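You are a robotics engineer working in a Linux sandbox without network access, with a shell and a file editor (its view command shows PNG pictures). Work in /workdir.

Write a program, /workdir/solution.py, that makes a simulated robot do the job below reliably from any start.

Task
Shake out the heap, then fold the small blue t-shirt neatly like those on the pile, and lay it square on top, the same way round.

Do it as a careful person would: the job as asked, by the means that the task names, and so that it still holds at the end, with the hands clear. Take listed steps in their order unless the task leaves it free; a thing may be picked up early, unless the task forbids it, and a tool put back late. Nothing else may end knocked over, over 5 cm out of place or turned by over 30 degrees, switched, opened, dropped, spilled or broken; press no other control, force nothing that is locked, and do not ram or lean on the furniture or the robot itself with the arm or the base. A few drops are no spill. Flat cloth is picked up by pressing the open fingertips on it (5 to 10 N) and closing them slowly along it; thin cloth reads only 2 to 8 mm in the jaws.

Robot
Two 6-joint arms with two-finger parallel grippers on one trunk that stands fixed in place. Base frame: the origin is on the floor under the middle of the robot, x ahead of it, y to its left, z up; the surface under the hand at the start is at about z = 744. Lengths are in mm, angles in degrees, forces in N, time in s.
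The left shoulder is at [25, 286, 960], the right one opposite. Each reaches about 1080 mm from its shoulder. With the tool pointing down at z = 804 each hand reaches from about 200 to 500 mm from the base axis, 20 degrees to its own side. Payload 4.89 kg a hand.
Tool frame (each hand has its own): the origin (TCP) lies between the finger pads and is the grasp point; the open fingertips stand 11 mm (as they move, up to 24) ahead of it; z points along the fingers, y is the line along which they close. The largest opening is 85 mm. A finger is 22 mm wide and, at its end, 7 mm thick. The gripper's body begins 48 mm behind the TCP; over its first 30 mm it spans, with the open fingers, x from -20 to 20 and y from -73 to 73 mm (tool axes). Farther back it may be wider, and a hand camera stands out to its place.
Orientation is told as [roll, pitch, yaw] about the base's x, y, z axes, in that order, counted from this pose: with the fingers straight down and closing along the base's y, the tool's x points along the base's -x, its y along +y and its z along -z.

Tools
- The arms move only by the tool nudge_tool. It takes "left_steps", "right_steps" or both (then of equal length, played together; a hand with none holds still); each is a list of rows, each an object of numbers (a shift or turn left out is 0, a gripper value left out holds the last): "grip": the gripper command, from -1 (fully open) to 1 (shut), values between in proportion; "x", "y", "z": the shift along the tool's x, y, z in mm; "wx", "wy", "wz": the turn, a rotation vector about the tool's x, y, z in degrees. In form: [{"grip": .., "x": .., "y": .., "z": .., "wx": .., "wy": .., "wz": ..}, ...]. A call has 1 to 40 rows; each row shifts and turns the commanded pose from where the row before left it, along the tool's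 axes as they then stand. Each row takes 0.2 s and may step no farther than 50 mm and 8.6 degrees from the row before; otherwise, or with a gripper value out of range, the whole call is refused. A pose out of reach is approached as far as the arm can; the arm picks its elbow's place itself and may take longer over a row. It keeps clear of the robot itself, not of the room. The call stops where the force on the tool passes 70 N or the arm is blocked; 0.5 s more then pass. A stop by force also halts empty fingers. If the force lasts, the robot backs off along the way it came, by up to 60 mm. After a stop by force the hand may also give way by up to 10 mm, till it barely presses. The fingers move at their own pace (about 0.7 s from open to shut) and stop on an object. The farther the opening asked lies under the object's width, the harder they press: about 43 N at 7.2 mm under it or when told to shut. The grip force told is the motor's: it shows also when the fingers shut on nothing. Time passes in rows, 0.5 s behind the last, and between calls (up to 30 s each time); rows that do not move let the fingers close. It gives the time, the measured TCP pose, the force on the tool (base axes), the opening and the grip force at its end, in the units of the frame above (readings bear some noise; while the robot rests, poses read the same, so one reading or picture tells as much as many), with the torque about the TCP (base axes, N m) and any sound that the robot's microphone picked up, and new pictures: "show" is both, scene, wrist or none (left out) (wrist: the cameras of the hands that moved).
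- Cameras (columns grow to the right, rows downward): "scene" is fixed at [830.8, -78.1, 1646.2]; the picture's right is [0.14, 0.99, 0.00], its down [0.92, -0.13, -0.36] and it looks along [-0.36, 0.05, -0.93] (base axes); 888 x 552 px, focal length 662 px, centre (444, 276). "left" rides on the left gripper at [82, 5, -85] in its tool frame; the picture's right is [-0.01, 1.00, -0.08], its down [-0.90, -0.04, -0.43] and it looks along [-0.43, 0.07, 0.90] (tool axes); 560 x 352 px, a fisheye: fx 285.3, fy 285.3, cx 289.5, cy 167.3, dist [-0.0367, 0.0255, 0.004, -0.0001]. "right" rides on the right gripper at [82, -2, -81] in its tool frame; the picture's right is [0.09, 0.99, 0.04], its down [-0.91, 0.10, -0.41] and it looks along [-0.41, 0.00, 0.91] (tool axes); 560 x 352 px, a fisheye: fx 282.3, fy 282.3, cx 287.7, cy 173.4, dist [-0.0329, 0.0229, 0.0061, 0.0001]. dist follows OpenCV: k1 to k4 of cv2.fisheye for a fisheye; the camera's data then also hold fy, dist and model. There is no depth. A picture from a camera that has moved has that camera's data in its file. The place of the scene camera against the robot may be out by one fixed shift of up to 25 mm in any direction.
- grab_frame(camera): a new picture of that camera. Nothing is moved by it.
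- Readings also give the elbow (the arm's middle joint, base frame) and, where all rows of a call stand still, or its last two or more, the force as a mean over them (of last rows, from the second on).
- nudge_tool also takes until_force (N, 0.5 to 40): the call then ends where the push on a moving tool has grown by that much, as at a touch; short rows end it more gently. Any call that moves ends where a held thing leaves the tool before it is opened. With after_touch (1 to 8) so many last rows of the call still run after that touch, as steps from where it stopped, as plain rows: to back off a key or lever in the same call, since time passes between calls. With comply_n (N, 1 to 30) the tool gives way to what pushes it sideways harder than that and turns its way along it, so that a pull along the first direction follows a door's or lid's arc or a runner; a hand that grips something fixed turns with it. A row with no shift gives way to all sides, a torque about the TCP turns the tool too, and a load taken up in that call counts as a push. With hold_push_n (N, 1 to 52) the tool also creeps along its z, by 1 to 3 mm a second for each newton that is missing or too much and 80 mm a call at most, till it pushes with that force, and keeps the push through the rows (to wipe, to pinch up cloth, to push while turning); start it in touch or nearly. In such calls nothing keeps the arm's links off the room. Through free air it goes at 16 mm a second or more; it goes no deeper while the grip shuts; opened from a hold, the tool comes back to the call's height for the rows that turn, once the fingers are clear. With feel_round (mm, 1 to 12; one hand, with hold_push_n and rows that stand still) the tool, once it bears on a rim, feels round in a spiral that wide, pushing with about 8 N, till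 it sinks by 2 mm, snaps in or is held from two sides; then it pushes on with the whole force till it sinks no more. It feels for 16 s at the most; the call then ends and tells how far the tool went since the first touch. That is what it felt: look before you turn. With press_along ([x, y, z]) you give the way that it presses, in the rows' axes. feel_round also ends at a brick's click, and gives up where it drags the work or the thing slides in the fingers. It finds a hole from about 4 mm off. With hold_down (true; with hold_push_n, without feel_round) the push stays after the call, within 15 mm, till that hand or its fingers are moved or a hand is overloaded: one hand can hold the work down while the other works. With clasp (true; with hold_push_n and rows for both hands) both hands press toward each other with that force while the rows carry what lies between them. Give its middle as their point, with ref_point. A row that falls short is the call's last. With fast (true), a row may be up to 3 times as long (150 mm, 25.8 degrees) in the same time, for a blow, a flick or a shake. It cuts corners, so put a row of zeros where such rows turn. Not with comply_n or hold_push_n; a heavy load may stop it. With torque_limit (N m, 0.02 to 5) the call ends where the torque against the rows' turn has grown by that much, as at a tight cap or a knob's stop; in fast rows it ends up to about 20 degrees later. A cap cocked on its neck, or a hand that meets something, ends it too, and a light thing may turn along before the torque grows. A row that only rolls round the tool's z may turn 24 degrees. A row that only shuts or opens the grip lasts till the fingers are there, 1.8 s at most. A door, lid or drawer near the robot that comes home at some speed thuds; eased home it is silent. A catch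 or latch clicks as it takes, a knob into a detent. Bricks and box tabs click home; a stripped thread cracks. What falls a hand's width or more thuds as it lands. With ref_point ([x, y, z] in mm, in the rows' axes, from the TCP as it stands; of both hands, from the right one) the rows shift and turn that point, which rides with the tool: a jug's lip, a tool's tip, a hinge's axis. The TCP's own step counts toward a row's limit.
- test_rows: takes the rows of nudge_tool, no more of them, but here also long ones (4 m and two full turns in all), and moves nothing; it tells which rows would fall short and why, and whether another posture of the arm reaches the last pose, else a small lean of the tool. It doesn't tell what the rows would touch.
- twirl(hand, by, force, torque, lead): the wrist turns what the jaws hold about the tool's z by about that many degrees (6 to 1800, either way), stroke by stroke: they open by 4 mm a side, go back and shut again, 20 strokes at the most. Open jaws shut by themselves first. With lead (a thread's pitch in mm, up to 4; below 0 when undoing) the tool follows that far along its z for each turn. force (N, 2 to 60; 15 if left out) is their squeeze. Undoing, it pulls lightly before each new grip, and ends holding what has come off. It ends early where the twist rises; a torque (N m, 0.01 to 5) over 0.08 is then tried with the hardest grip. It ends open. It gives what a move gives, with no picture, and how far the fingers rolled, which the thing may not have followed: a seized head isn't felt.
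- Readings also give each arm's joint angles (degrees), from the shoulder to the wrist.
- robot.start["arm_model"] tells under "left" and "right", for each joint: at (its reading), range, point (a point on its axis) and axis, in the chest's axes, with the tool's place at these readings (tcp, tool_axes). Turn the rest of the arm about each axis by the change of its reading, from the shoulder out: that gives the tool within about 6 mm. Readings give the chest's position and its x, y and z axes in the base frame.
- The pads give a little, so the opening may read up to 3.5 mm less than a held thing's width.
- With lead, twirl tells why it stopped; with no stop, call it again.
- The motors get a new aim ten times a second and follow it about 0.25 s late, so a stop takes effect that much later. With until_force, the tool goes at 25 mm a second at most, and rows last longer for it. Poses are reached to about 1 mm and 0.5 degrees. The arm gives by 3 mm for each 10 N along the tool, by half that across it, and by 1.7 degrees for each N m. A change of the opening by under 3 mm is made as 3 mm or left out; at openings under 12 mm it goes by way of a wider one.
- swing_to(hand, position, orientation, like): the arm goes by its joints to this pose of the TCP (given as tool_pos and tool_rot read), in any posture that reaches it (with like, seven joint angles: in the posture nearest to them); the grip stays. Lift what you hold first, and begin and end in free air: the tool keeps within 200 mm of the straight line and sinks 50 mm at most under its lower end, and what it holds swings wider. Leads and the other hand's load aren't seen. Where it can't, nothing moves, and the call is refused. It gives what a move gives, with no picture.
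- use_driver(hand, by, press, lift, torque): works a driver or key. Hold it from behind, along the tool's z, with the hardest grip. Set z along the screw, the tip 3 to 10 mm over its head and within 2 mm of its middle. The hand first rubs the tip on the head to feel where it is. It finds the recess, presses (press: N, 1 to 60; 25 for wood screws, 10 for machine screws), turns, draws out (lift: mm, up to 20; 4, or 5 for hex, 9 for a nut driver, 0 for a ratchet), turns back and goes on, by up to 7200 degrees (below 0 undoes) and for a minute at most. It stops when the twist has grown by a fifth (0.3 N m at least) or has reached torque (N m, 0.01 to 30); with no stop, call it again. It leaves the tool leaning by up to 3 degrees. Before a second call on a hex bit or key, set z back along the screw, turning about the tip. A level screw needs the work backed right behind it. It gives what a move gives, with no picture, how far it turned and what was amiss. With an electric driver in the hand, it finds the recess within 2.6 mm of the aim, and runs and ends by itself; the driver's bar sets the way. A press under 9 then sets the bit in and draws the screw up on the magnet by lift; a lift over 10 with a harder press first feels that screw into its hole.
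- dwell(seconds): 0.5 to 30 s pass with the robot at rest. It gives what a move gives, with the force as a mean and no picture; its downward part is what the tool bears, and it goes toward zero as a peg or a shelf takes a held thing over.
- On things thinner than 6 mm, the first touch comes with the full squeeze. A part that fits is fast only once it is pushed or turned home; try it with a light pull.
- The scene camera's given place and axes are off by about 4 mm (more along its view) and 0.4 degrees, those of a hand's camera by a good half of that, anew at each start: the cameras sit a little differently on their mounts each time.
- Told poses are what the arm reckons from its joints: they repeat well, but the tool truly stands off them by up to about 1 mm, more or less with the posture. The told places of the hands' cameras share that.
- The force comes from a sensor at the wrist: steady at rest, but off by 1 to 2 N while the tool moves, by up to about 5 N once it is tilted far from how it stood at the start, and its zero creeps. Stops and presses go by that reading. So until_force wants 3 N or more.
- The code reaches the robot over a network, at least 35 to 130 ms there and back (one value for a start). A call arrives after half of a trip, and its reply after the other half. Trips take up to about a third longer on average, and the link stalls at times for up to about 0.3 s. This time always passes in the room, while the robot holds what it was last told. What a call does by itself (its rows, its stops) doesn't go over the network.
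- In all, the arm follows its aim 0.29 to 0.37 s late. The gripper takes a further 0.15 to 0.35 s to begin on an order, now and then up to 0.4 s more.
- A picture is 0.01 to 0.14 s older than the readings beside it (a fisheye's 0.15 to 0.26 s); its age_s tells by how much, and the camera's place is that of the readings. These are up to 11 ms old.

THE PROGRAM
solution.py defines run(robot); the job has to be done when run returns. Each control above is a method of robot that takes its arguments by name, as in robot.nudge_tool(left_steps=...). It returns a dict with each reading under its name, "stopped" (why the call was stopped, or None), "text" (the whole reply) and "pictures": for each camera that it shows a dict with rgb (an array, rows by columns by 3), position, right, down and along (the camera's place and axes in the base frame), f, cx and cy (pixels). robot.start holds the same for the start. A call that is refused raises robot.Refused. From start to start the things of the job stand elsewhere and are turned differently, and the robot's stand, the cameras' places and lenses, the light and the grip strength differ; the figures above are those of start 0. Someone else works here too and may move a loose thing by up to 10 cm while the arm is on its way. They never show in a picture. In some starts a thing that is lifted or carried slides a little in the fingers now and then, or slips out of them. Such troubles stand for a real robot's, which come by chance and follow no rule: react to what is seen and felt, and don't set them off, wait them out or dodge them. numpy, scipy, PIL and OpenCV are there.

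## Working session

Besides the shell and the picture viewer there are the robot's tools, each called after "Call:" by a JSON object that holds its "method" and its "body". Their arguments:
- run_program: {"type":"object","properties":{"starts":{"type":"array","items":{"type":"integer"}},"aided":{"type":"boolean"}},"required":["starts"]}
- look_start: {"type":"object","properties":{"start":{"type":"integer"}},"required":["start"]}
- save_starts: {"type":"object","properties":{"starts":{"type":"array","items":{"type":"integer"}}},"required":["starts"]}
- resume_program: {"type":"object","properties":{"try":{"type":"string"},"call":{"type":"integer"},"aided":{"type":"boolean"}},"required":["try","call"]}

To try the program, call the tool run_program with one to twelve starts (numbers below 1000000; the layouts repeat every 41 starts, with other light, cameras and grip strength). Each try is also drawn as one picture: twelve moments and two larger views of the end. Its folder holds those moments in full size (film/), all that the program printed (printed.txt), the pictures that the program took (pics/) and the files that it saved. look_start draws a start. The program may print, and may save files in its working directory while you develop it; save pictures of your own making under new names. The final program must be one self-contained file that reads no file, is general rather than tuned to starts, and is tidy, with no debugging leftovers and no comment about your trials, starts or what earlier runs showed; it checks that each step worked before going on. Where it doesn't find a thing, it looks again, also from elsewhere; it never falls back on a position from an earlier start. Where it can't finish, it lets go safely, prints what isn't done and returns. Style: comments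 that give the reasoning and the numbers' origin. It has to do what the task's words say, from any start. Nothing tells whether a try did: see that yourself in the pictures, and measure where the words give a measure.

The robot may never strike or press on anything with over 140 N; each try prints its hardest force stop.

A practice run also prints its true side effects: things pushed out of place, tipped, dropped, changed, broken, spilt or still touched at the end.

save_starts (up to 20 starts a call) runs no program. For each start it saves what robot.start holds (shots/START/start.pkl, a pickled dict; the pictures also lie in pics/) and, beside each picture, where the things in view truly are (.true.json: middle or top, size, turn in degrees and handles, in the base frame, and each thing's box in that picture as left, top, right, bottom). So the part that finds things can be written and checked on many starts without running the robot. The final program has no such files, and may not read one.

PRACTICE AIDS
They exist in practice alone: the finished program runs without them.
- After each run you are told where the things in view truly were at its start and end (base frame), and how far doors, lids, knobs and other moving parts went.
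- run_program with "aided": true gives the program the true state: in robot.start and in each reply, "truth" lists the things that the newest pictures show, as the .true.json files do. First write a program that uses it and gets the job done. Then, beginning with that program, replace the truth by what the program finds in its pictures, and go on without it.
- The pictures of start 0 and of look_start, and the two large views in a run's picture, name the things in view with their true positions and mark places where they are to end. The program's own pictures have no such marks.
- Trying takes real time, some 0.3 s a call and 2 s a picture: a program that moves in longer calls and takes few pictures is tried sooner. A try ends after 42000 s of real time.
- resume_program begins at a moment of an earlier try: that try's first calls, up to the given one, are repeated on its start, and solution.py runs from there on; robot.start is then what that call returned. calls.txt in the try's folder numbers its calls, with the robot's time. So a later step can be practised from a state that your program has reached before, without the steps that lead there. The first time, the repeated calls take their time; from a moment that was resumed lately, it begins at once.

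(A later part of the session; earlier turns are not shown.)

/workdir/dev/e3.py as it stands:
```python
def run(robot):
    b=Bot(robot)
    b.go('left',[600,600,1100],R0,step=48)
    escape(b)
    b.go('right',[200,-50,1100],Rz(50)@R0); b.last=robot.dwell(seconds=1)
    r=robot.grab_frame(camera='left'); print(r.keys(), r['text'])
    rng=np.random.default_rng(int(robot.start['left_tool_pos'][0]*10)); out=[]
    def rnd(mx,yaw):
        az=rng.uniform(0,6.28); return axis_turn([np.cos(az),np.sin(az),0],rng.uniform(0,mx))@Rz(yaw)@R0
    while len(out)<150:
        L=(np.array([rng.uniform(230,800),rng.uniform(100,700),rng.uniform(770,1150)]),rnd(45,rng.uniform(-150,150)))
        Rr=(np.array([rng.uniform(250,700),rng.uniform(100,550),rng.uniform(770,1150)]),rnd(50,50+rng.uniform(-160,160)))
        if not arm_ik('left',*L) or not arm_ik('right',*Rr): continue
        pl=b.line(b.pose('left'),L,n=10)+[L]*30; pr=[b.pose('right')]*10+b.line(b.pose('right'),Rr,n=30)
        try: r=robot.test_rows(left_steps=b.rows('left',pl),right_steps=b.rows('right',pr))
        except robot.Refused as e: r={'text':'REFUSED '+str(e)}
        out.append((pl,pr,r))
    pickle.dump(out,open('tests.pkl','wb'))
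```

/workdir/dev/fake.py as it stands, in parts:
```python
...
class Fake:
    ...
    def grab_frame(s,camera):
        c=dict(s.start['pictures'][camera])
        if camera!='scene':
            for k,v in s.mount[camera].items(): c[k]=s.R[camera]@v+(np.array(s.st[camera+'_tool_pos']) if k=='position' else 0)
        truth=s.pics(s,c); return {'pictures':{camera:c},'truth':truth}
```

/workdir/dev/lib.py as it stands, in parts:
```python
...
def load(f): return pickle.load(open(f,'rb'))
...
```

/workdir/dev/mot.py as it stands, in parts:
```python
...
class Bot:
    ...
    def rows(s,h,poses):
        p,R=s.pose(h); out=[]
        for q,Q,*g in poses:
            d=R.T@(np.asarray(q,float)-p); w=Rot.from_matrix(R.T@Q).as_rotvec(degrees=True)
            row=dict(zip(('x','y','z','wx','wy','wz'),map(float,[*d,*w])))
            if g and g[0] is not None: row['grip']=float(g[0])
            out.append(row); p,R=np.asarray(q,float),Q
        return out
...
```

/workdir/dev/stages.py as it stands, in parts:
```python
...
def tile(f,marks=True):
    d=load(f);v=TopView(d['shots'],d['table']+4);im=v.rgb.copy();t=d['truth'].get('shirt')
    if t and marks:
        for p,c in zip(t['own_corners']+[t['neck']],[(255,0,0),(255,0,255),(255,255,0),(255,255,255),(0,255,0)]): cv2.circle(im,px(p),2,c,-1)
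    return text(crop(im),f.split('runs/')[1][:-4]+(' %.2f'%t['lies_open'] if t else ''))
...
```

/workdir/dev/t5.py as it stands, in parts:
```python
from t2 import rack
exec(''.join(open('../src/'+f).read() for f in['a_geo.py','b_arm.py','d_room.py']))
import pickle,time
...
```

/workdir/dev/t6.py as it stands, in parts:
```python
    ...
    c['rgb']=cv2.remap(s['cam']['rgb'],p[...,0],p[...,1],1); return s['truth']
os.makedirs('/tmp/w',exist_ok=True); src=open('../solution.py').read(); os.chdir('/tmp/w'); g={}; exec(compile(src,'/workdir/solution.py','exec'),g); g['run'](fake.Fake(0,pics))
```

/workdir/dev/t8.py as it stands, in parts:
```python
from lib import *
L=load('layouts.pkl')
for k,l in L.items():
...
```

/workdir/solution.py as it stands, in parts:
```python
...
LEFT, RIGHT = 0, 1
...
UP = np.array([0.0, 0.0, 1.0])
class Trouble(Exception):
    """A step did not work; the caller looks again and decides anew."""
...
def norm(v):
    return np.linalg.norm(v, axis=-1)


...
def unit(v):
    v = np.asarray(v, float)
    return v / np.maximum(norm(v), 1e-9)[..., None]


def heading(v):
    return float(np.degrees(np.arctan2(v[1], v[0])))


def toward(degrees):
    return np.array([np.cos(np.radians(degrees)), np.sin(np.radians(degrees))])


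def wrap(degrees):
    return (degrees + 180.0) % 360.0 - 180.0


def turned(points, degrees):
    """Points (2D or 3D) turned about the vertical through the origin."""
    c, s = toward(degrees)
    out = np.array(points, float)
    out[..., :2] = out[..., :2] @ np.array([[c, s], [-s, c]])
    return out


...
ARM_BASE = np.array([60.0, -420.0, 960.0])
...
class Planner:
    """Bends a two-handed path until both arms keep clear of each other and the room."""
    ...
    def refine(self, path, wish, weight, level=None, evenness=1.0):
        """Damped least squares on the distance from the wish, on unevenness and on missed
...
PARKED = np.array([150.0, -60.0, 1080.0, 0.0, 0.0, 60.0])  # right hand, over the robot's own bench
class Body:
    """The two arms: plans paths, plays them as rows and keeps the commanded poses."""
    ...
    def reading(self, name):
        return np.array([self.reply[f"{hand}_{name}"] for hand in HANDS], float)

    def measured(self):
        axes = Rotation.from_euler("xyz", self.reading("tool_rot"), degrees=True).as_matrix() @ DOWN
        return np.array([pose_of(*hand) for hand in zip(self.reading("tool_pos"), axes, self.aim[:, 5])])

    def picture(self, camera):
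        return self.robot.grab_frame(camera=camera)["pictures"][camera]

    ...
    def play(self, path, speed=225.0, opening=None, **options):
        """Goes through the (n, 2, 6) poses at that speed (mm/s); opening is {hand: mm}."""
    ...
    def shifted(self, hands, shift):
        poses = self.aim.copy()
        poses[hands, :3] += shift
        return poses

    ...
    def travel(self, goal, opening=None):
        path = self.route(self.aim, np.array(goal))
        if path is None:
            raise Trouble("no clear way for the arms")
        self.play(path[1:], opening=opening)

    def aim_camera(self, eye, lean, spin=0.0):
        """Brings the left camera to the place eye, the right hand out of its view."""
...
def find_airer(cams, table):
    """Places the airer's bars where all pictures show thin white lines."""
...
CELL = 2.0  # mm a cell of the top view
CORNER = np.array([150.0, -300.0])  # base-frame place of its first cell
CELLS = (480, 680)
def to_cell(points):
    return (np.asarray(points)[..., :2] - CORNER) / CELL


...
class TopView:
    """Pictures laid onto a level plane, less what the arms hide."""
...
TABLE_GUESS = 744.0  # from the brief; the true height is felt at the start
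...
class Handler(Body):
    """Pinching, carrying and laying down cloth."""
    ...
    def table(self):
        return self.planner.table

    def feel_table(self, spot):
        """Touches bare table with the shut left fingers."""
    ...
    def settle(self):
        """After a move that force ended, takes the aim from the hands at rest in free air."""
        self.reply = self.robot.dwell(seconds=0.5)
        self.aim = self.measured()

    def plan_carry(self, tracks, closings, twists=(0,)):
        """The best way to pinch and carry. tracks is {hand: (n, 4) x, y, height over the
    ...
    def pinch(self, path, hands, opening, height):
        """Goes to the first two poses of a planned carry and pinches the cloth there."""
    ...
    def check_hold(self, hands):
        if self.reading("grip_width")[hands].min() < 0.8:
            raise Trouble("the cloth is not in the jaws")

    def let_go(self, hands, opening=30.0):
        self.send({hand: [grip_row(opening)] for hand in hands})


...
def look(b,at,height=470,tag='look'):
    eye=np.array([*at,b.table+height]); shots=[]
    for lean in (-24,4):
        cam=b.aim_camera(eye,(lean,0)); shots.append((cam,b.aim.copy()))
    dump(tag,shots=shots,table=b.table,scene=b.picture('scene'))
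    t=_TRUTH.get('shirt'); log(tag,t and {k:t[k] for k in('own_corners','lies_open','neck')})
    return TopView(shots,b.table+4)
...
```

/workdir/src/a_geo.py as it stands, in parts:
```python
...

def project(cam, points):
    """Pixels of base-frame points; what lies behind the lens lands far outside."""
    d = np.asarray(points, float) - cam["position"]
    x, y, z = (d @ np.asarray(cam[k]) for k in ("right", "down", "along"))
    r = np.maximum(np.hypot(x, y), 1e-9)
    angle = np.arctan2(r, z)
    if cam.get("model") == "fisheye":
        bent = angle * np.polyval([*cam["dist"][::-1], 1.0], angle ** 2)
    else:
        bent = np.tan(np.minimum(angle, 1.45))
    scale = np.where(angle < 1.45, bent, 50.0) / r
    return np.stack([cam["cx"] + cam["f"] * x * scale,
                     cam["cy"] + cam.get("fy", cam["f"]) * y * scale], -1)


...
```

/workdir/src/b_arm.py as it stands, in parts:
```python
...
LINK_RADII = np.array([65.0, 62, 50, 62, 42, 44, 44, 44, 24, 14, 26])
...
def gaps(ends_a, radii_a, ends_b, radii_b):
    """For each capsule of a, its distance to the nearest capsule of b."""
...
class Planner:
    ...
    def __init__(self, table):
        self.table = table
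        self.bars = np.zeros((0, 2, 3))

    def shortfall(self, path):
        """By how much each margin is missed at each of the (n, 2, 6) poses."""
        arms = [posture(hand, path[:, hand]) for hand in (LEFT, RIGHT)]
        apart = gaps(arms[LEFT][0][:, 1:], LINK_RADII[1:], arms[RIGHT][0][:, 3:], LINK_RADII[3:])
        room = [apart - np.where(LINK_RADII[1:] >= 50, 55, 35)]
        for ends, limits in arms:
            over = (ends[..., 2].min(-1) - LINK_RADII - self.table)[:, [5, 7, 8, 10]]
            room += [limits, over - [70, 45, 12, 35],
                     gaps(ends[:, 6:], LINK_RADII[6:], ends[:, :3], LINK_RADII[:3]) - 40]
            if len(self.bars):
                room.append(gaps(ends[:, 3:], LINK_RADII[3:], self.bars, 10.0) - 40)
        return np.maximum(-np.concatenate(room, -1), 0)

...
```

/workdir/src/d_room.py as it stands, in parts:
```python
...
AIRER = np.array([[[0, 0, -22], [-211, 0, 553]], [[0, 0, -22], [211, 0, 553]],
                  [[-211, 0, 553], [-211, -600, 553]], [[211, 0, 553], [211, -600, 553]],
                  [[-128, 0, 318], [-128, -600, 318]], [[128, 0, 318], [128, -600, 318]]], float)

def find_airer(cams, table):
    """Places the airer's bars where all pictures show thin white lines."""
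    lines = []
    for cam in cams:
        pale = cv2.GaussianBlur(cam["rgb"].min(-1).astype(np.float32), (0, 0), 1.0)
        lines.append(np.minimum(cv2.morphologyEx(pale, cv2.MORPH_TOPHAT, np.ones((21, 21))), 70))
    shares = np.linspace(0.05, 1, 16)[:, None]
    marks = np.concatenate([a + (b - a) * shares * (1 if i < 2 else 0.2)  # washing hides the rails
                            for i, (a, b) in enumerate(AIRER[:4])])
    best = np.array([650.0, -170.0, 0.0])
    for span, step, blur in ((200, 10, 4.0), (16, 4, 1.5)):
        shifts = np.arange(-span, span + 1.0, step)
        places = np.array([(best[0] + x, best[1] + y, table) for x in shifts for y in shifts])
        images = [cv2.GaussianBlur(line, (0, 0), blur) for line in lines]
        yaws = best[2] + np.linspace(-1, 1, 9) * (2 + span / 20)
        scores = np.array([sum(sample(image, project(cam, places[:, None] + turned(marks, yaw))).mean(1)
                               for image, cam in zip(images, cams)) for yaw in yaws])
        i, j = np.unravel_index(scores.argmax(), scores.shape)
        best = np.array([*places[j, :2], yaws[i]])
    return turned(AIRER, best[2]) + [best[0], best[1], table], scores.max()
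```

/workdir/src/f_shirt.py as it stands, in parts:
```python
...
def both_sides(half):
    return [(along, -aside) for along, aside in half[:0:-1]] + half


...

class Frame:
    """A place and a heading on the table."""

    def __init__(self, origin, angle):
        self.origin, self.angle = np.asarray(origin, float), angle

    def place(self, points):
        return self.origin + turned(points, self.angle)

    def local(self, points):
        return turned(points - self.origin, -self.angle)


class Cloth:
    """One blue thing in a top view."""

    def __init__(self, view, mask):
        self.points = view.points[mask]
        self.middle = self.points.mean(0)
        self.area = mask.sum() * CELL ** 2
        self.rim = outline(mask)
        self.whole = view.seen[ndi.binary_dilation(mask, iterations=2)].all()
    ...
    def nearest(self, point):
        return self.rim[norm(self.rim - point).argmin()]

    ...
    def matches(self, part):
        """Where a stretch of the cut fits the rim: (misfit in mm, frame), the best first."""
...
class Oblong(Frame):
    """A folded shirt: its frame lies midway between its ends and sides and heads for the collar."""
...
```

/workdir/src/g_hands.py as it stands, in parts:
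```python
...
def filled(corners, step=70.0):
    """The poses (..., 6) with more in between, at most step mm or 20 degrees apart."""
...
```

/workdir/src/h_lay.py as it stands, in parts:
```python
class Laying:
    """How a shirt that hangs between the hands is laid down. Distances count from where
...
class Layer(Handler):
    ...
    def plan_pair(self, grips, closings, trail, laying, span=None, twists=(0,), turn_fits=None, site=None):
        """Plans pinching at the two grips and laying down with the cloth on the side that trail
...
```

```bash
cd /workdir/src; cat > i_job.py <<'EOF'
# ---------------------------------------------------------------- the job

WORK_MIDDLE = np.array([520.0, 480.0])  # free table that both hands reach
TUFT = 14.0  # cloth that a pinch takes up on each side of its middle

# Each laying starts with the hem of what hangs just clear of the table and goes farther
# than it sinks, so that the table's drag pulls the cloth smooth.
ROUGH_LAYING = Laying([(400, 410), (380, 350), (50, 40), (0, 10)], [(0, 250), (150, 230), (320, 160)], lean=0)
HEM_LAYING = Laying([(470, 445), (450, 405), (45, 38), (0, 10)], [(0, 156), (120, 156), (300, 235), (420, 80)])


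def side_laying(width):
    """Hanging from one fold line, the shirt is first drawn out face down and then turned back
    over its far side, which folds under. The near side hangs behind and comes to lie under too."""
    hang, across = HALF_SPAN + 89 - TUFT, width - TUFT
    back = 2 * across - 58  # 100 mm up, the sagging cloth is about 50 mm short of lying flat
    return Laying([(back - hang - 10, hang + 45), (back - hang, hang + 15), (back, 100),
                   (across - 4, across - 14), (0, 12)], [(-10, 220), (100, 220), (190, 220)])


class Job(Layer):
    def prepare(self):
        """Frees the right arm, then finds the table, the airer, the pile and the heap."""
        self.play([[[560, 400, 1150, 0, 0, 0], self.aim[RIGHT]]])
        # The right hand starts beside or over the airer: it rises and swings about its base.
        turns = np.arange(2.5, 55 - self.reply["right_joint angles"][0], 2.5)
        path = np.tile(self.aim, (len(turns) + 1, 1, 1))
        for pose, turn in zip(path[:, RIGHT], turns):
            pose[:3] = turned(pose[:3] - ARM_BASE, turn) + ARM_BASE + UP * np.interp(turn, [0, 5, 20], [0, 55, 150])
            pose[5] += turn
        path[-1, RIGHT] = PARKED
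        self.play(path)
        cams = [*self.robot.start["pictures"].values(), self.aim_camera(np.array([620, 330, 1200]), (-10, -60))]
        self.feel_table(WORK_MIDDLE)
        self.planner.bars, _ = find_airer(cams, self.table)
        cloths = self.look([570, 100], 540)
        pile = min(cloths, key=lambda c: norm(c.middle - [440, 0]))
        self.pile = Frame(pile.middle, 0)
        self.expected = max(cloths, key=lambda c: c.middle[0]).middle

    def look(self, at, height, level=4.0):
        """The blue things round a place, from two pictures with the same eye point."""
        eye = np.array([*at, self.table + height])
        shots = [(self.aim_camera(eye, (lean, 0)), self.aim.copy()) for lean in (-24, 4)]
        view = TopView(shots, self.table + level)
        return [Cloth(view, mask) for mask in view.cloths()]

    def find_shirt(self):
        for _ in range(3):
            cloths = [c for c in self.look(self.expected, 440) if norm(c.middle - self.pile.origin) > 90]
            shirt = max(cloths, key=lambda c: c.area, default=None)
            self.expected = shirt.middle if shirt else WORK_MIDDLE
            if shirt and shirt.whole:
                return shirt
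        raise Trouble("the shirt is not in view")

    def find_pile(self, level=37.0):
        pile = min(self.look(self.pile.origin, 400, level), key=lambda c: norm(c.middle - self.pile.origin))
        return Oblong(pile.rim, heading(pile.middle - pile.printed.mean(0)))

    def shake(self, hands, sideways):
        top = self.aim.copy()
        one, other = (self.shifted(hands, [*side * sideways, -45]) for side in (1, -1))
        self.play([one, one, other, other] * 2 + [top] * 4, fast=True)
        self.check_hold(hands)

    def lay(self, path, hands, speed=225.0):
        self.play(path[:-1], speed)
        self.check_hold(hands)
        self.let_go(hands)
        self.play(path[-1:], speed)

    def draw_out(self, shirt, tips):
        """Lifts the shirt by one point of its rim, shakes it and draws it out along the table."""
        for tip in tips:
            inward = shirt.inward(tip)
            grip, top = tip + 20 * inward, np.array([560, 330])
            lift = filled([[*grip, 0, 0, 0, 0], [*(0.75 * grip + 0.25 * top), 300, 0, 0, 0], [*top, 560, 0, 0, 0]])
            down = filled([lift[-1], [500, 280, 470, 0, 0, 0], [490, 690, 70, 0, 0, 0], [490, 760, 10, 0, 0, 0]])
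            plan = self.plan_carry({LEFT: np.vstack([lift, down[1:]])}, {LEFT: heading(inward)}, (0, -45, 45, 90))
            if plan:
                break
        else:
            raise Trouble("no edge of the shirt is in reach")
        path = plan[1]
        self.pinch(path, [LEFT], 40, 25)
        self.expected = WORK_MIDDLE + [0, 50]
        self.play(path[2:len(lift) + 1])
        self.check_hold([LEFT])
        self.shake([LEFT], np.array([0, 65]))
        self.lay(path[len(lift) + 1:], [LEFT])

    def spread(self, grips, closings, trail, laying, span, twists):
        """Lifts the shirt by two points, pulls it taut between them, shakes it and lays it out."""
        lift, down = self.plan_pair(grips, closings, trail, laying, span, twists)
        self.pinch(lift, BOTH, *((40, 20) if laying is ROUGH_LAYING else (32, 12)))
        self.play(lift[2:])
        self.check_hold(BOTH)
        line = self.aim[LEFT, :3] - self.aim[RIGHT, :3]
        wide = self.aim.copy()
        wide[:, :3] += np.outer([0.5, -0.5], (max(span, norm(line)) + 55) * unit(line) - line)
        self.play([wide], speed=25, until_force=3)
        # 3 N stretch the knit by some 8 mm, which it is given back.
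        down[:, LEFT, :3] += (norm(self.aim[LEFT, :3] - self.aim[RIGHT, :3]) - 8 - span) * unit(line)
        weight = np.tile([Planner.FIXED] * 3 + [0.1] * 3, (len(down), 2, 1))
        down = self.planner.refine(down, down, weight)[0]
        self.play(down[:1])
        self.shake(BOTH, 30 * turned(unit(line[:2]), 90))
        self.held = down[-2, :, :2]
        self.trail = unit((down[0] - down[-2]).mean(0)[:2])
        self.expected = self.held.mean(0) + self.trail * laying.ground[:, 0].max() / 2
        self.lay(down[1:], BOTH)

    def spread_roughly(self, shirt, tips):
        inward = np.array([shirt.inward(tip) for tip in tips])
        across = turned(unit(tips[0] - tips[1]), 90)
        self.spread(tips + 20 * inward, [heading(v) for v in inward], -across * np.sign(across @ toward(-25)),
                    ROUGH_LAYING, 445, (0, -45, 45, 90))

    def spread_by_hem(self, shirt, hem, turn_over):
        grips = []
        for side in (1, -1):
            outward = turned(unit([-1, side]), hem.angle)
            grips.append(shirt.nearest(hem.place([0, side * HALF_BODY]) + 30 * outward) - 14 * outward)
        self.spread(grips, [hem.angle] * 2, toward(hem.angle + 180 * turn_over), HEM_LAYING, 285, (0, -35, 35))

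    def fold_sides(self, choices, axis, width):
        """choices are pairs of grips on a fold line, at the shoulder and at the hem."""
        for grips in sorted(choices, key=lambda pair: norm(pair - ARM_BASE[:2]).min()):
            across = turned(unit(grips[0] - grips[1]), 90)
            trail = across * np.sign((axis.origin - grips[0]) @ across)
            try:
                # The collar must end up pointing where both hands can take the strip's sides.
                lift, down = self.plan_pair(grips, [axis.angle + VARIANT["side"]] * 2, trail, side_laying(width), twists=(0, -30, 30),
                                            turn_fits=lambda turn: abs(wrap(axis.angle + turn + 30)) < 70)
                break
            except Trouble:
                continue
        else:
            raise Trouble("neither fold line is in reach")
        self.pinch(lift, BOTH, 32, 12)
        self.play(np.vstack([lift[2:], down[:1]]))
        self.check_hold(BOTH)
        hook(self, "side")
        self.expected = down[-2].mean(0)[:2] + 90 * unit((down[-3] - down[-2]).mean(0)[:2])
        self.lay(down[1:], BOTH, 150)

    def fold_onto_pile(self, shirt, strip):
        """Pinched at the middle of both sides, the strip hangs in halves with its flaps inside."""
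        pile = self.pile = self.find_pile()
        edges = [shirt.nearest(strip.place([-5, side * strip.width / 2])) for side in (1, -1)]
        grips = edges + np.outer([-11, 11], toward(strip.angle + 90))
        hang, top = strip.length / 2 + 5 - TUFT, 41
        laying = Laying([(hang + 20, top + hang + 25), (hang + 15, top + hang), (0, top + 14)], lean=35)
        site = Frame(pile.place([TUFT - (pile.length + strip.length / 2 + 5) / 4, 0]), pile.angle)
        lift, down = self.plan_pair(grips, [strip.angle + VARIANT["half"]] * 2, toward(strip.angle), laying, site=site)
        self.pinch(lift, BOTH, 32, 16)
        self.play(np.vstack([lift[2:], down[:1]]), 120)
        self.check_hold(BOTH)
        hook(self, "half")
        self.lay(down[1:], BOTH, 80)


EOF
cd ../dev; cat > dbg.py <<'EOF'
# ---- development logging
import time as _time, pickle as _pickle, os as _os, traceback as _tb
_LOG=open("log.txt","w"); _T0=_time.time(); _N=[0]; _TRUTH={}
np.set_printoptions(precision=1,suppress=True,linewidth=200)
def log(*a): print(f"[{_time.time()-_T0:.0f}s]",*a,flush=True,file=_LOG)
def _note(r):
    for t in r.get('truth') or []:
        if t['name'].startswith('small'): _TRUTH['shirt']=t
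    P=[t for t in r.get('truth') or [] if t['name'].startswith('folded')]
    if P: _TRUTH['pile']=P
def dump(tag,**k):
    _N[0]+=1; _pickle.dump(dict(k,truth=dict(_TRUTH)),open(f'd{_N[0]:03d}_{tag}.pkl','wb')); log('dump',_N[0],tag)
_send=Body.send; _B=[None]
def _send2(s,rows,**o):
    _B[0]=s; _send(s,rows,**o); r=s.reply; H=list(rows); m=s.measured()
    log(f"  clk {r['clock']} n={len(rows[H[0]])} {o or ''}",*[f"{'LR'[h]} {m[h].round(1).tolist()} F{s.reading('force')[h].tolist()} w{s.reading('grip_width')[h]}" for h in H],(r['stopped'] or '')[:70])
Body.send=_send2
def _pic(s,camera):
    _B[0]=s; r=s.robot.grab_frame(camera=camera); _note(r); return r['pictures'][camera]
Body.picture=_pic
_tv=TopView.__init__
def _tv2(s,shots,height,*a,**k):
    _tv(s,shots,height,*a,**k); dump('look',shots=shots,table=_B[0].table,level=height)
TopView.__init__=_tv2
_ir=Body.in_reach
def _ir2(s,path):
    ok=_ir(s,path)
    if not ok: log('NOT IN REACH',path[[len(path)//2,-1]].round().tolist())
    return ok
Body.in_reach=_ir2
_pc=Handler.plan_carry
def _pc2(s,*a,**k):
    t=_time.time(); p=_pc(s,*a,**k); log('plan %.1fs'%(_time.time()-t),p and (round(p[0]),p[1][[1,-2]].round().tolist())); return p
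Handler.plan_carry=_pc2
def hook(s,tag): dump('hang_'+tag,left=s.picture('left'),right=s.picture('right'),scene=s.picture('scene'),aim=s.aim.copy())
EOF
cat > e5.py <<'EOF'
VARIANT={}
def run(robot):
    h=int(abs(robot.start['left_tool_pos'][0])*10+abs(robot.start['left_tool_pos'][1])*10); k=_KEYS.get(h,h)
    VARIANT.update(side=(90,0)[k%2],half=(0,90)[k//2%2]); log(k,VARIANT,_os.getcwd())
    b=Job(robot,TABLE_GUESS); _note(robot.start); b.prepare(); log('table',b.table,'bars',b.planner.bars[:2].round().tolist())
    last=[]
    for it in range(9):
        try:
            s=b.find_shirt(); t=_TRUTH.get('shirt'); log('truth',t and {k:t[k] for k in('own_corners','lies_open','neck','top_z')})
            H=s.matches(HEM); prev=last[-1] if last else None
            if prev in('ends','apex'): H=[m for m in H if toward(m[1].angle)@b.trail<-0.7 and m[0]<(12 if s.area>90000 else 7)]
            elif prev=='hem': H=[m for m in H if toward(m[1].angle)@b.trail>0.7 and m[0]<12]
            else: H=[m for m in H if m[0]<6]
            log('area',s.area,'print',s.print_area,'hem',H and H[0][0])
            if prev=='sides':
                e=s.ends(); ax=e[0]-e[1]; o=Oblong(s.rim,heading(ax*np.sign((s.printed.mean(0)-s.middle)@ax)))
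                log('strip',o.origin,o.angle,o.length,o.width,o.taper,o.bulge); last.append('half'); b.fold_onto_pile(s,o); log('pile',vars(b.pile))
                log('result',vars(b.find_pile(55))); log(_TRUTH)
                dump('side',cams=[b.aim_camera(np.array([*(b.pile.origin+d),b.table+260]),l) for d,l in(([0,250],(-20,-45)),([230,60],(-60,-10)))]); return
            if H:
                hem=H[0][1]; loc=hem.local(s.rim); length=loc[abs(loc[:,1])<80,0].max()
                if length>400 and s.print_area>3000:
                    Y=[m for m in s.matches(YOKE) if norm(m[1].origin-hem.place([LENGTH,0]))<45 and m[0]<5]; log('flat',length,Y and (Y[0][0],hem.local(Y[0][1].origin),wrap(Y[0][1].angle-hem.angle)))
                    yoke=Y[0][1] if Y else Frame(hem.place([LENGTH,0]),hem.angle)
                    ch=[np.array([yoke.place([-35,q*89]),s.nearest(hem.place([0,q*89]))+11*toward(hem.angle)]) for q in(1,-1)]
                    last.append('sides'); log(last); b.fold_sides(ch,Frame(s.middle,heading(yoke.origin-hem.origin)),178); continue
                up=s.print_area>3000 if length>400 else not (s.print_area>20 and hem.local(s.printed)[:,0].min()>length-45)
                last.append('hem'); log(last,length,up); b.spread_by_hem(s,hem,not up)
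            elif prev=='ends' or last[-2:]==['ends','apex']:
                apex=s.rim[(s.rim@b.trail).argmax()]; line=unit(b.held[0]-b.held[1])
                ends=[s.nearest(b.held[0]+40*line),s.nearest(b.held[1]-40*line)]
                last.append('apex'); log(last); b.spread_roughly(s,np.array([apex,max(ends,key=lambda e:norm(e-apex))]))
            elif prev=='draw' and (norm(np.subtract(*s.ends()))>400 or last[-2:]==['draw']*2):
                last.append('ends'); log(last); b.spread_roughly(s,s.ends())
            else:
                tips=[min(s.ends(),key=lambda p:p[1])] if prev=='draw' else [p for p in s.tips() if norm(p-b.pile.origin)>190]
                last.append('draw'); log(last); b.draw_out(s,tips)
        except Trouble as e:
            log('TROUBLE',e,_tb.format_exc()); last.append('trouble'); Hs=[h for h in (0,1) if b.reading('grip_width')[h]<20]
            if Hs: b.let_go(Hs); b.play([b.shifted(Hs,40*UP)]); b.settle()
EOF
python3 - <<'EOF'
import pickle
K={}
for k in range(20):
    p=pickle.load(open(f'/workdir/shots/{k}/start.pkl','rb'))['left_tool_pos']; K[int(abs(p[0])*10+abs(p[1])*10)]=k
open('/workdir/dev/keys.py','w').write(f'_KEYS={K}\n')
EOF
cat > t11.py <<'EOF'
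"""Dry run of the planning for each action on drawn shirts."""
import os,fake,pickle,sys,numpy as np
os.makedirs('/tmp/w',exist_ok=True); src=open('../solution.py').read(); L=pickle.load(open('layouts.pkl','rb')); os.chdir('/tmp/w'); exec(compile(src,'/workdir/solution.py','exec'))
def hook(*a): pass
CUT=both_sides(NECKLINE+[(-115,247),(-191,193),(-178,156),(-430,156)])
class V: pass
def drawn(poly):
    v=V(); v.points=np.moveaxis(np.indices(CELLS),0,-1)*CELL+CORNER; m=np.zeros(CELLS,np.uint8); cv2.fillPoly(m,[to_cell(poly)[:,::-1].round().astype(np.int32)],1)
    v.seen=np.ones(CELLS,bool); v.blue=m*0.2; return Cloth(v,m>0)
def home(b): b.travel([[560,450,1100,0,0,0],PARKED])
def tail():
    _LOG.flush(); return [l.strip() for l in open('log.txt') if 'plan' in l]
for k in map(int,sys.argv[1:]):
  for over in (0,1):
    l=L[k]; b=Job(fake.Fake(k,None),l['table']); b.play([[[560,450,1100,0,0,0],PARKED]]); b.planner.bars=l['bars']; b.pile=Frame(l['c'],l['az']); b.pile.length=215; b.find_pile=lambda:b.pile
    VARIANT.update(side=(90,0)[k%2],half=(0,90)[k//2%2]); n=len(tail()); print('---',k,over,VARIANT)
    try:
        s=drawn(np.array([[490,320],[430,500],[480,770],[560,500]])); b.spread_roughly(s,s.ends()); home(b)
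        hem=Frame(b.held.mean(0)+300*b.trail,heading(-b.trail)); s=drawn(hem.place(np.array(CUT)+[430,0])); b.spread_by_hem(s,hem,over); home(b)
        hem=Frame(b.held.mean(0)-12*b.trail,heading(b.trail)); ch=[hem.place([[395,q*89],[11,q*89]]) for q in(1,-1)]
        pp=b.plan_pair
        def rec(*a,**kw):
            r=pp(*a,**kw); b.r=r; return r
        b.plan_pair=rec
        b.fold_sides(ch,Frame(hem.place([215,0]),hem.angle),178); home(b)
        turn=heading(np.subtract(*b.r[1][-2]))-heading(np.subtract(*b.r[0][1])); f=Frame(b.expected,hem.angle+turn)
        s=drawn(f.place([[215,90],[-215,90],[-215,-90],[215,-90]])); b.fold_onto_pile(s,Oblong(s.rim,f.angle)); home(b)
    except Trouble as e: print('TROUBLE',e)
    print('\n'.join(tail()[n:]).replace('.0,',',').replace('.0]',']'),b.reply['clock'])
EOF
cat > mk.sh <<'EOF'
cd /workdir/dev; cat ../src/[a-y]_*.py dbg.py keys.py "$@" > ../solution.py
EOF
sh mk.sh e5.py; time python3 t11.py 0 9
```

```text
--- 0 0 {'side': 90, 'half': 0}
[1s] plan 0.8s (11, [[[481, 748, 744, -0, 0, 2], [490, 342, 744, 0, -0, -2]], [[646, 669, 754, -0, 0, 11], [724, 231, 754, 5, -1, 7]]])
[3s] plan 1.1s (265, [[[375, 544, 744, 0, -0, -45], [424, 257, 744, 0, -1, 100]], [[619, 549, 754, 10, -20, -125], [351, 451, 754, -9, 4, 20]]])
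[3s] plan 0.4s (155, [[[375, 544, 744, 0, -0, 100], [424, 257, 744, 0, -0, 100]], [[700, 525, 754, 8, -25, 10], [420, 475, 754, 6, 9, 10]]])
[4s] plan 0.9s (320, [[[375, 544, 744, 0, -0, -80], [424, 257, 744, 0, -0, 100]], [[583, 646, 754, 2, -4, -130], [337, 504, 754, -10, 15, 30]]])
[4s] plan 0.6s (294, [[[375, 544, 744, -0, 0, 100], [424, 257, 744, -0, 1, 100]], [[625, 600, 754, -3, -19, 10], [345, 550, 754, -6, 25, 10]]])
[6s] plan 1.1s (31, [[[485, 488, 744, 0, -0, 100], [551, 110, 744, 3, -15, 100]], [[410, 617, 756, 26, -11, 90], [410, 233, 756, 27, 5, 90]]])
[7s] plan 0.8s (189, [[[579, 430, 744, -6, 0, 0], [421, 431, 744, 21, -0, 0]], [[418, 72, 799, 9, -35, 42], [298, -31, 799, 34, -24, 42]]])
[7s] plan 0.2s None 104.4
--- 0 1 {'side': 90, 'half': 0}
[8s] plan 0.8s (11, [[[481, 748, 744, -0, 0, 2], [490, 342, 744, 0, -0, -2]], [[646, 669, 754, -0, 0, 11], [724, 231, 754, 5, -1, 7]]])
[9s] plan 0.7s (141, [[[375, 544, 744, -0, 1, -80], [424, 257, 744, -0, 1, 100]], [[785, 490, 754, -30, 5, -100], [735, 210, 754, 7, -5, 80]]])
[10s] plan 0.7s (310, [[[370, 341, 744, -3, 1, 170], [748, 275, 744, 27, -4, 170]], [[826, 446, 756, 17, -31, 30], [494, 254, 756, 12, -24, 30]]])
[11s] plan 1.3s None
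[12s] plan 1.1s None
[13s] plan 0.9s (367, [[[370, 341, 744, -3, 1, 170], [748, 275, 744, 27, -4, 170]], [[701, 496, 756, 17, -25, 30], [369, 304, 756, -3, -12, 30]]])
[14s] plan 0.8s (73, [[[748, 275, 744, 3, -1, -10], [370, 341, 744, -6, 1, -10]], [[535, 567, 756, -30, -1, 90], [535, 183, 756, -25, -10, 90]]])
[15s] plan 0.5s (178, [[[523, 380, 744, -17, 0, -0], [367, 381, 744, 10, 0, -0]], [[417, 72, 799, 9, -34, 42], [299, -30, 799, 36, -26, 42]]])
[15s] plan 0.2s None 103.6
--- 9 0 {'side': 0, 'half': 0}
TROUBLE the shirt is out of the two hands' reach
[16s] plan 0.6s (26, [[[481, 748, 745, -0, 0, 2], [490, 342, 745, 0, -0, -2]], [[646, 669, 755, -0, 0, 11], [724, 231, 755, 12, -7, 7]]])
[17s] plan 0.9s (347, [[[375, 544, 745, -0, 0, 100], [424, 257, 745, 1, -4, 100]], [[583, 671, 755, -1, -2, 30], [337, 529, 755, -10, 21, 30]]])
[18s] plan 0.8s (296, [[[375, 544, 745, 0, -1, 100], [424, 257, 745, 1, -3, 100]], [[694, 624, 755, 9, -22, 20], [426, 526, 755, 11, 21, 20]]])
[19s] plan 1.3s None
[20s] plan 0.9s (521, [[[375, 544, 745, 0, -0, 100], [424, 257, 745, 0, -2, 100]], [[644, 699, 755, 1, -15, 20], [376, 601, 755, 9, 43, 20]]])
[22s] plan 1.3s (77, [[[488, 550, 745, -0, 0, 20], [619, 189, 745, 18, 6, 20]], [[410, 642, 757, 32, -10, 0], [410, 258, 757, 31, 9, 0]]])
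[22s] plan 0.1s None
[22s] plan 0.2s None 77.8
--- 9 1 {'side': 0, 'half': 0}
TROUBLE the shirt is out of the two hands' reach
[23s] plan 0.6s (26, [[[481, 748, 745, -0, 0, 2], [490, 342, 745, 0, -0, -2]], [[646, 669, 755, -0, 0, 11], [724, 231, 755, 12, -7, 7]]])
[24s] plan 0.8s None
[25s] plan 0.8s (199, [[[375, 544, 745, -0, 0, -80], [424, 257, 745, -0, 1, 100]], [[735, 592, 755, -30, 0, -90], [735, 308, 755, 14, 11, 90]]])
[26s] plan 1.0s None
[27s] plan 1.6s (294, [[[375, 544, 745, -1, 3, -80], [424, 257, 745, 0, -0, 100]], [[781, 423, 755, -24, 15, -120], [639, 177, 755, 17, -4, 60]]])
[29s] plan 1.0s None
[30s] plan 0.9s None
[31s] plan 1.0s None
[32s] plan 0.9s None
[33s] plan 1.7s (125, [[[736, 374, 745, 0, 1, -90], [352, 374, 745, -0, 13, 90]], [[510, 642, 757, -26, -1, 0], [510, 258, 757, -24, -0, 180]]])
[33s] plan 0.1s None
[34s] plan 0.2s None 78.8
real	0m34.004s
user	0m33.608s
sys	0m0.552s
```

```bash
cd /workdir/src; python3 - <<'EOF'
s=open('b_arm.py').read()
s=s.replace("        self.bars = np.zeros((0, 2, 3))\n","        self.airer = None\n")
s=s.replace("""            if len(self.bars):
                room.append(gaps(ends[:, 3:], LINK_RADII[3:], self.bars, 10.0) - 40)
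""","""            if self.airer:
                points = np.linspace(ends[:, 3:, 0], ends[:, 3:, 1], 9) - [*self.airer.origin, self.table]
                room.append(airer_distance(turned(points, -self.airer.angle)).min(0) - LINK_RADII[3:] - 50)
""")
open('b_arm.py','w').write(s)
s=open('d_room.py').read()
s=s.replace("""def find_airer(""",'''def airer_distance(points):
    """From the wedge that the bars enclose, in the airer's own frame; negative inside."""
    x, y, z = np.moveaxis(points, -1, 0)
    beyond = np.stack([y, z - 553, 0.939 * abs(x) - 0.344 * (z + 22)], -1)
    return norm(np.maximum(beyond, 0)) + np.minimum(beyond.max(-1), 0)


def find_airer(''')
s=s.replace("return turned(AIRER, best[2]) + [best[0], best[1], table], scores.max()","return Frame(best[:2], best[2]), scores.max()")
open('d_room.py','w').write(s)
s=open('f_shirt.py').read()
i=s.index('class Frame'); j=s.index('class Cloth'); fr=s[i:j]; open('f_shirt.py','w').write(s[:i]+s[j:])
s=open('a_geo.py').read().replace('def project(',fr+'def project('); open('a_geo.py','w').write(s)
s=open('i_job.py').read().replace('planner.bars','planner.airer'); open('i_job.py','w').write(s)
EOF
cd ../dev; sed -i "s/b.planner.bars=l\['bars'\]/b.planner.airer=Frame(l['bars'][0,0,:2],heading(l['bars'][1,1]-l['bars'][0,1]))/" t11.py; sed -i "s/b.planner.bars\[:2\].round().tolist()/vars(b.planner.airer)/" e5.py
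sh mk.sh e5.py; time python3 t11.py 8 9 | cut -c1-200
```

```text
--- 8 0 {'side': 90, 'half': 0}
[1s] plan 1.1s (24, [[[481, 748, 738, -0, -0, 2], [490, 342, 738, -0, 0, -2]], [[735, 672, 748, -0, 0, 1], [735, 228, 748, 13, -7, -3]]])
[3s] plan 0.9s (323, [[[444, 595, 738, 0, 0, 90], [445, 305, 738, 0, -1, 90]], [[619, 649, 748, -1, -14, 20], [351, 551, 748, -6, 27, 20]]])
[4s] plan 1.7s (549, [[[444, 595, 738, 0, 1, 55], [445, 305, 738, 0, -2, 90]], [[544, 717, 748, 2, -6, 5], [326, 533, 748, -20, 25, 40]]])
[5s] plan 0.4s (328, [[[444, 595, 738, 0, -0, 90], [445, 305, 738, 0, -1, 90]], [[725, 600, 748, 6, -29, 10], [445, 550, 748, 15, 29, 10]]])
[7s] plan 1.9s (338, [[[444, 595, 738, 0, 0, 90], [445, 305, 738, 0, -2, 90]], [[619, 692, 748, 8, -5, 40], [401, 508, 748, 2, 17, 40]]])
[10s] plan 2.6s (43, [[[413, 575, 738, -0, 0, -70], [544, 214, 738, 0, -1, 110]], [[410, 667, 750, 37, -9, -86], [410, 283, 750, 27, 11, 89]]])
[10s] plan 0.3s (293, [[[579, 480, 738, -5, 1, 0], [421, 481, 738, 27, 4, 0]], [[319, 139, 792, 15, -2, 97], [326, -19, 792, 48, 6, 95]]])
[10s] plan 0.3s None 102.6
--- 8 1 {'side': 90, 'half': 0}
TROUBLE the shirt is out of the two hands' reach
[12s] plan 1.0s (24, [[[481, 748, 738, -0, -0, 2], [490, 342, 738, -0, 0, -2]], [[735, 672, 748, -0, 0, 1], [735, 228, 748, 13, -7, -3]]])
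[13s] plan 0.8s (157, [[[444, 595, 738, -0, 4, 90], [445, 305, 738, -0, -0, 90]], [[760, 565, 748, -29, 5, 80], [710, 285, 748, 8, 6, 80]]])
[14s] plan 0.9s (211, [[[444, 595, 738, 0, 4, 90], [445, 305, 738, -0, -1, 90]], [[781, 398, 748, -25, 15, 60], [639, 152, 748, -6, -23, 60]]])
[14s] plan 0.9s (218, [[[444, 595, 738, 0, 3, -90], [445, 305, 738, 0, 1, 90]], [[834, 509, 748, -23, 11, -110], [736, 241, 748, 13, -4, 70]]])
[16s] plan 1.1s (270, [[[444, 595, 738, 0, 4, -90], [445, 305, 738, 0, 1, 90]], [[856, 423, 748, -18, 11, -120], [714, 177, 748, 9, -18, 60]]])
[17s] plan 0.8s (532, [[[344, 416, 738, -11, 2, 170], [723, 349, 738, 27, 10, 200]], [[851, 496, 750, 20, -28, 30], [519, 304, 750, 15, -19, 60]]])
[18s] plan 1.2s None
[19s] plan 1.4s (559, [[[344, 416, 738, -11, 2, 170], [723, 349, 738, 27, 10, 200]], [[901, 446, 750, 21, -32, 30], [569, 254, 750, 17, -29, 60]]])
[20s] plan 1.3s None
[22s] plan 1.2s None
[23s] plan 1.1s None
[24s] plan 1.1s None
[25s] plan 1.4s None
[26s] plan 0.6s None 81.6
--- 9 0 {'side': 0, 'half': 0}
TROUBLE the shirt is out of the two hands' reach
[27s] plan 0.8s (25, [[[481, 748, 745, -0, 0, 2], [490, 342, 745, 0, -0, -2]], [[646, 669, 755, -0, 0, 11], [724, 231, 755, 12, -7, 7]]])
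[29s] plan 1.1s (376, [[[375, 544, 745, -0, 0, 100], [424, 257, 745, 1, -4, 100]], [[583, 671, 755, -0, 1, 30], [337, 529, 755, -9, 20, 30]]])
[30s] plan 0.9s None
[31s] plan 1.4s (437, [[[375, 544, 745, 0, -0, 100], [424, 257, 745, 1, -3, 100]], [[502, 709, 755, -2, 6, 50], [318, 491, 755, -18, 14, 50]]])
[32s] plan 1.0s (549, [[[375, 544, 745, 0, -0, 100], [424, 257, 745, 0, -2, 100]], [[644, 699, 755, -4, -11, 20], [376, 601, 755, 11, 42, 21]]])
[34s] plan 1.5s (44, [[[393, 563, 745, -0, -0, 30], [585, 230, 745, 2, 1, 210]], [[410, 642, 757, 31, -10, 0], [410, 258, 757, 32, 10, 180]]])
[34s] plan 0.2s None
[35s] plan 0.3s None 79.2
--- 9 1 {'side': 0, 'half': 0}
[36s] plan 0.8s (25, [[[481, 748, 745, -0, 0, 2], [490, 342, 745, 0, -0, -2]], [[646, 669, 755, -0, 0, 11], [724, 231, 755, 12, -7, 7]]])
[36s] plan 0.7s (169, [[[375, 544, 745, -0, 0, -80], [424, 257, 745, -0, 1, 100]], [[760, 515, 755, -30, 5, -100], [710, 235, 755, 9, -6, 80]]])
[37s] plan 0.8s (192, [[[375, 544, 745, -0, 2, -80], [424, 257, 745, -0, 2, 100]], [[735, 592, 755, -30, 0, -90], [735, 308, 755, 14, 12, 90]]])
[38s] plan 0.8s (237, [[[375, 544, 745, -0, 1, -80], [424, 257, 745, -0, 2, 100]], [[834, 459, 755, -23, 10, -110], [736, 191, 755, 14, -15, 70]]])
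[39s] plan 1.2s (213, [[[375, 544, 745, -1, 4, -80], [424, 257, 745, -1, 3, 100]], [[781, 423, 755, -24, 15, -120], [639, 177, 755, -5, -19, 60]]])
[40s] plan 1.0s None
[41s] plan 0.7s (525, [[[345, 366, 745, -7, -32, 80], [723, 300, 745, 10, 10, 50]], [[724, 433, 757, 10, -23, -80], [346, 367, 757, -15, -10, -110]]])
[42s] plan 1.3s None
[44s] plan 1.2s None
[45s] plan 1.6s None
[47s] plan 1.7s None
[49s] plan 1.8s None
[50s] plan 1.7s None
[51s] plan 0.7s (333, [[[532, 389, 745, 4, -22, 100], [558, 233, 745, -0, 3, 100]], [[420, 145, 800, 20, -17, 77], [374, -7, 800, 50, -19, 76]]]) 107.4
real	0m51.757s
user	0m51.591s
sys	0m0.368s
```

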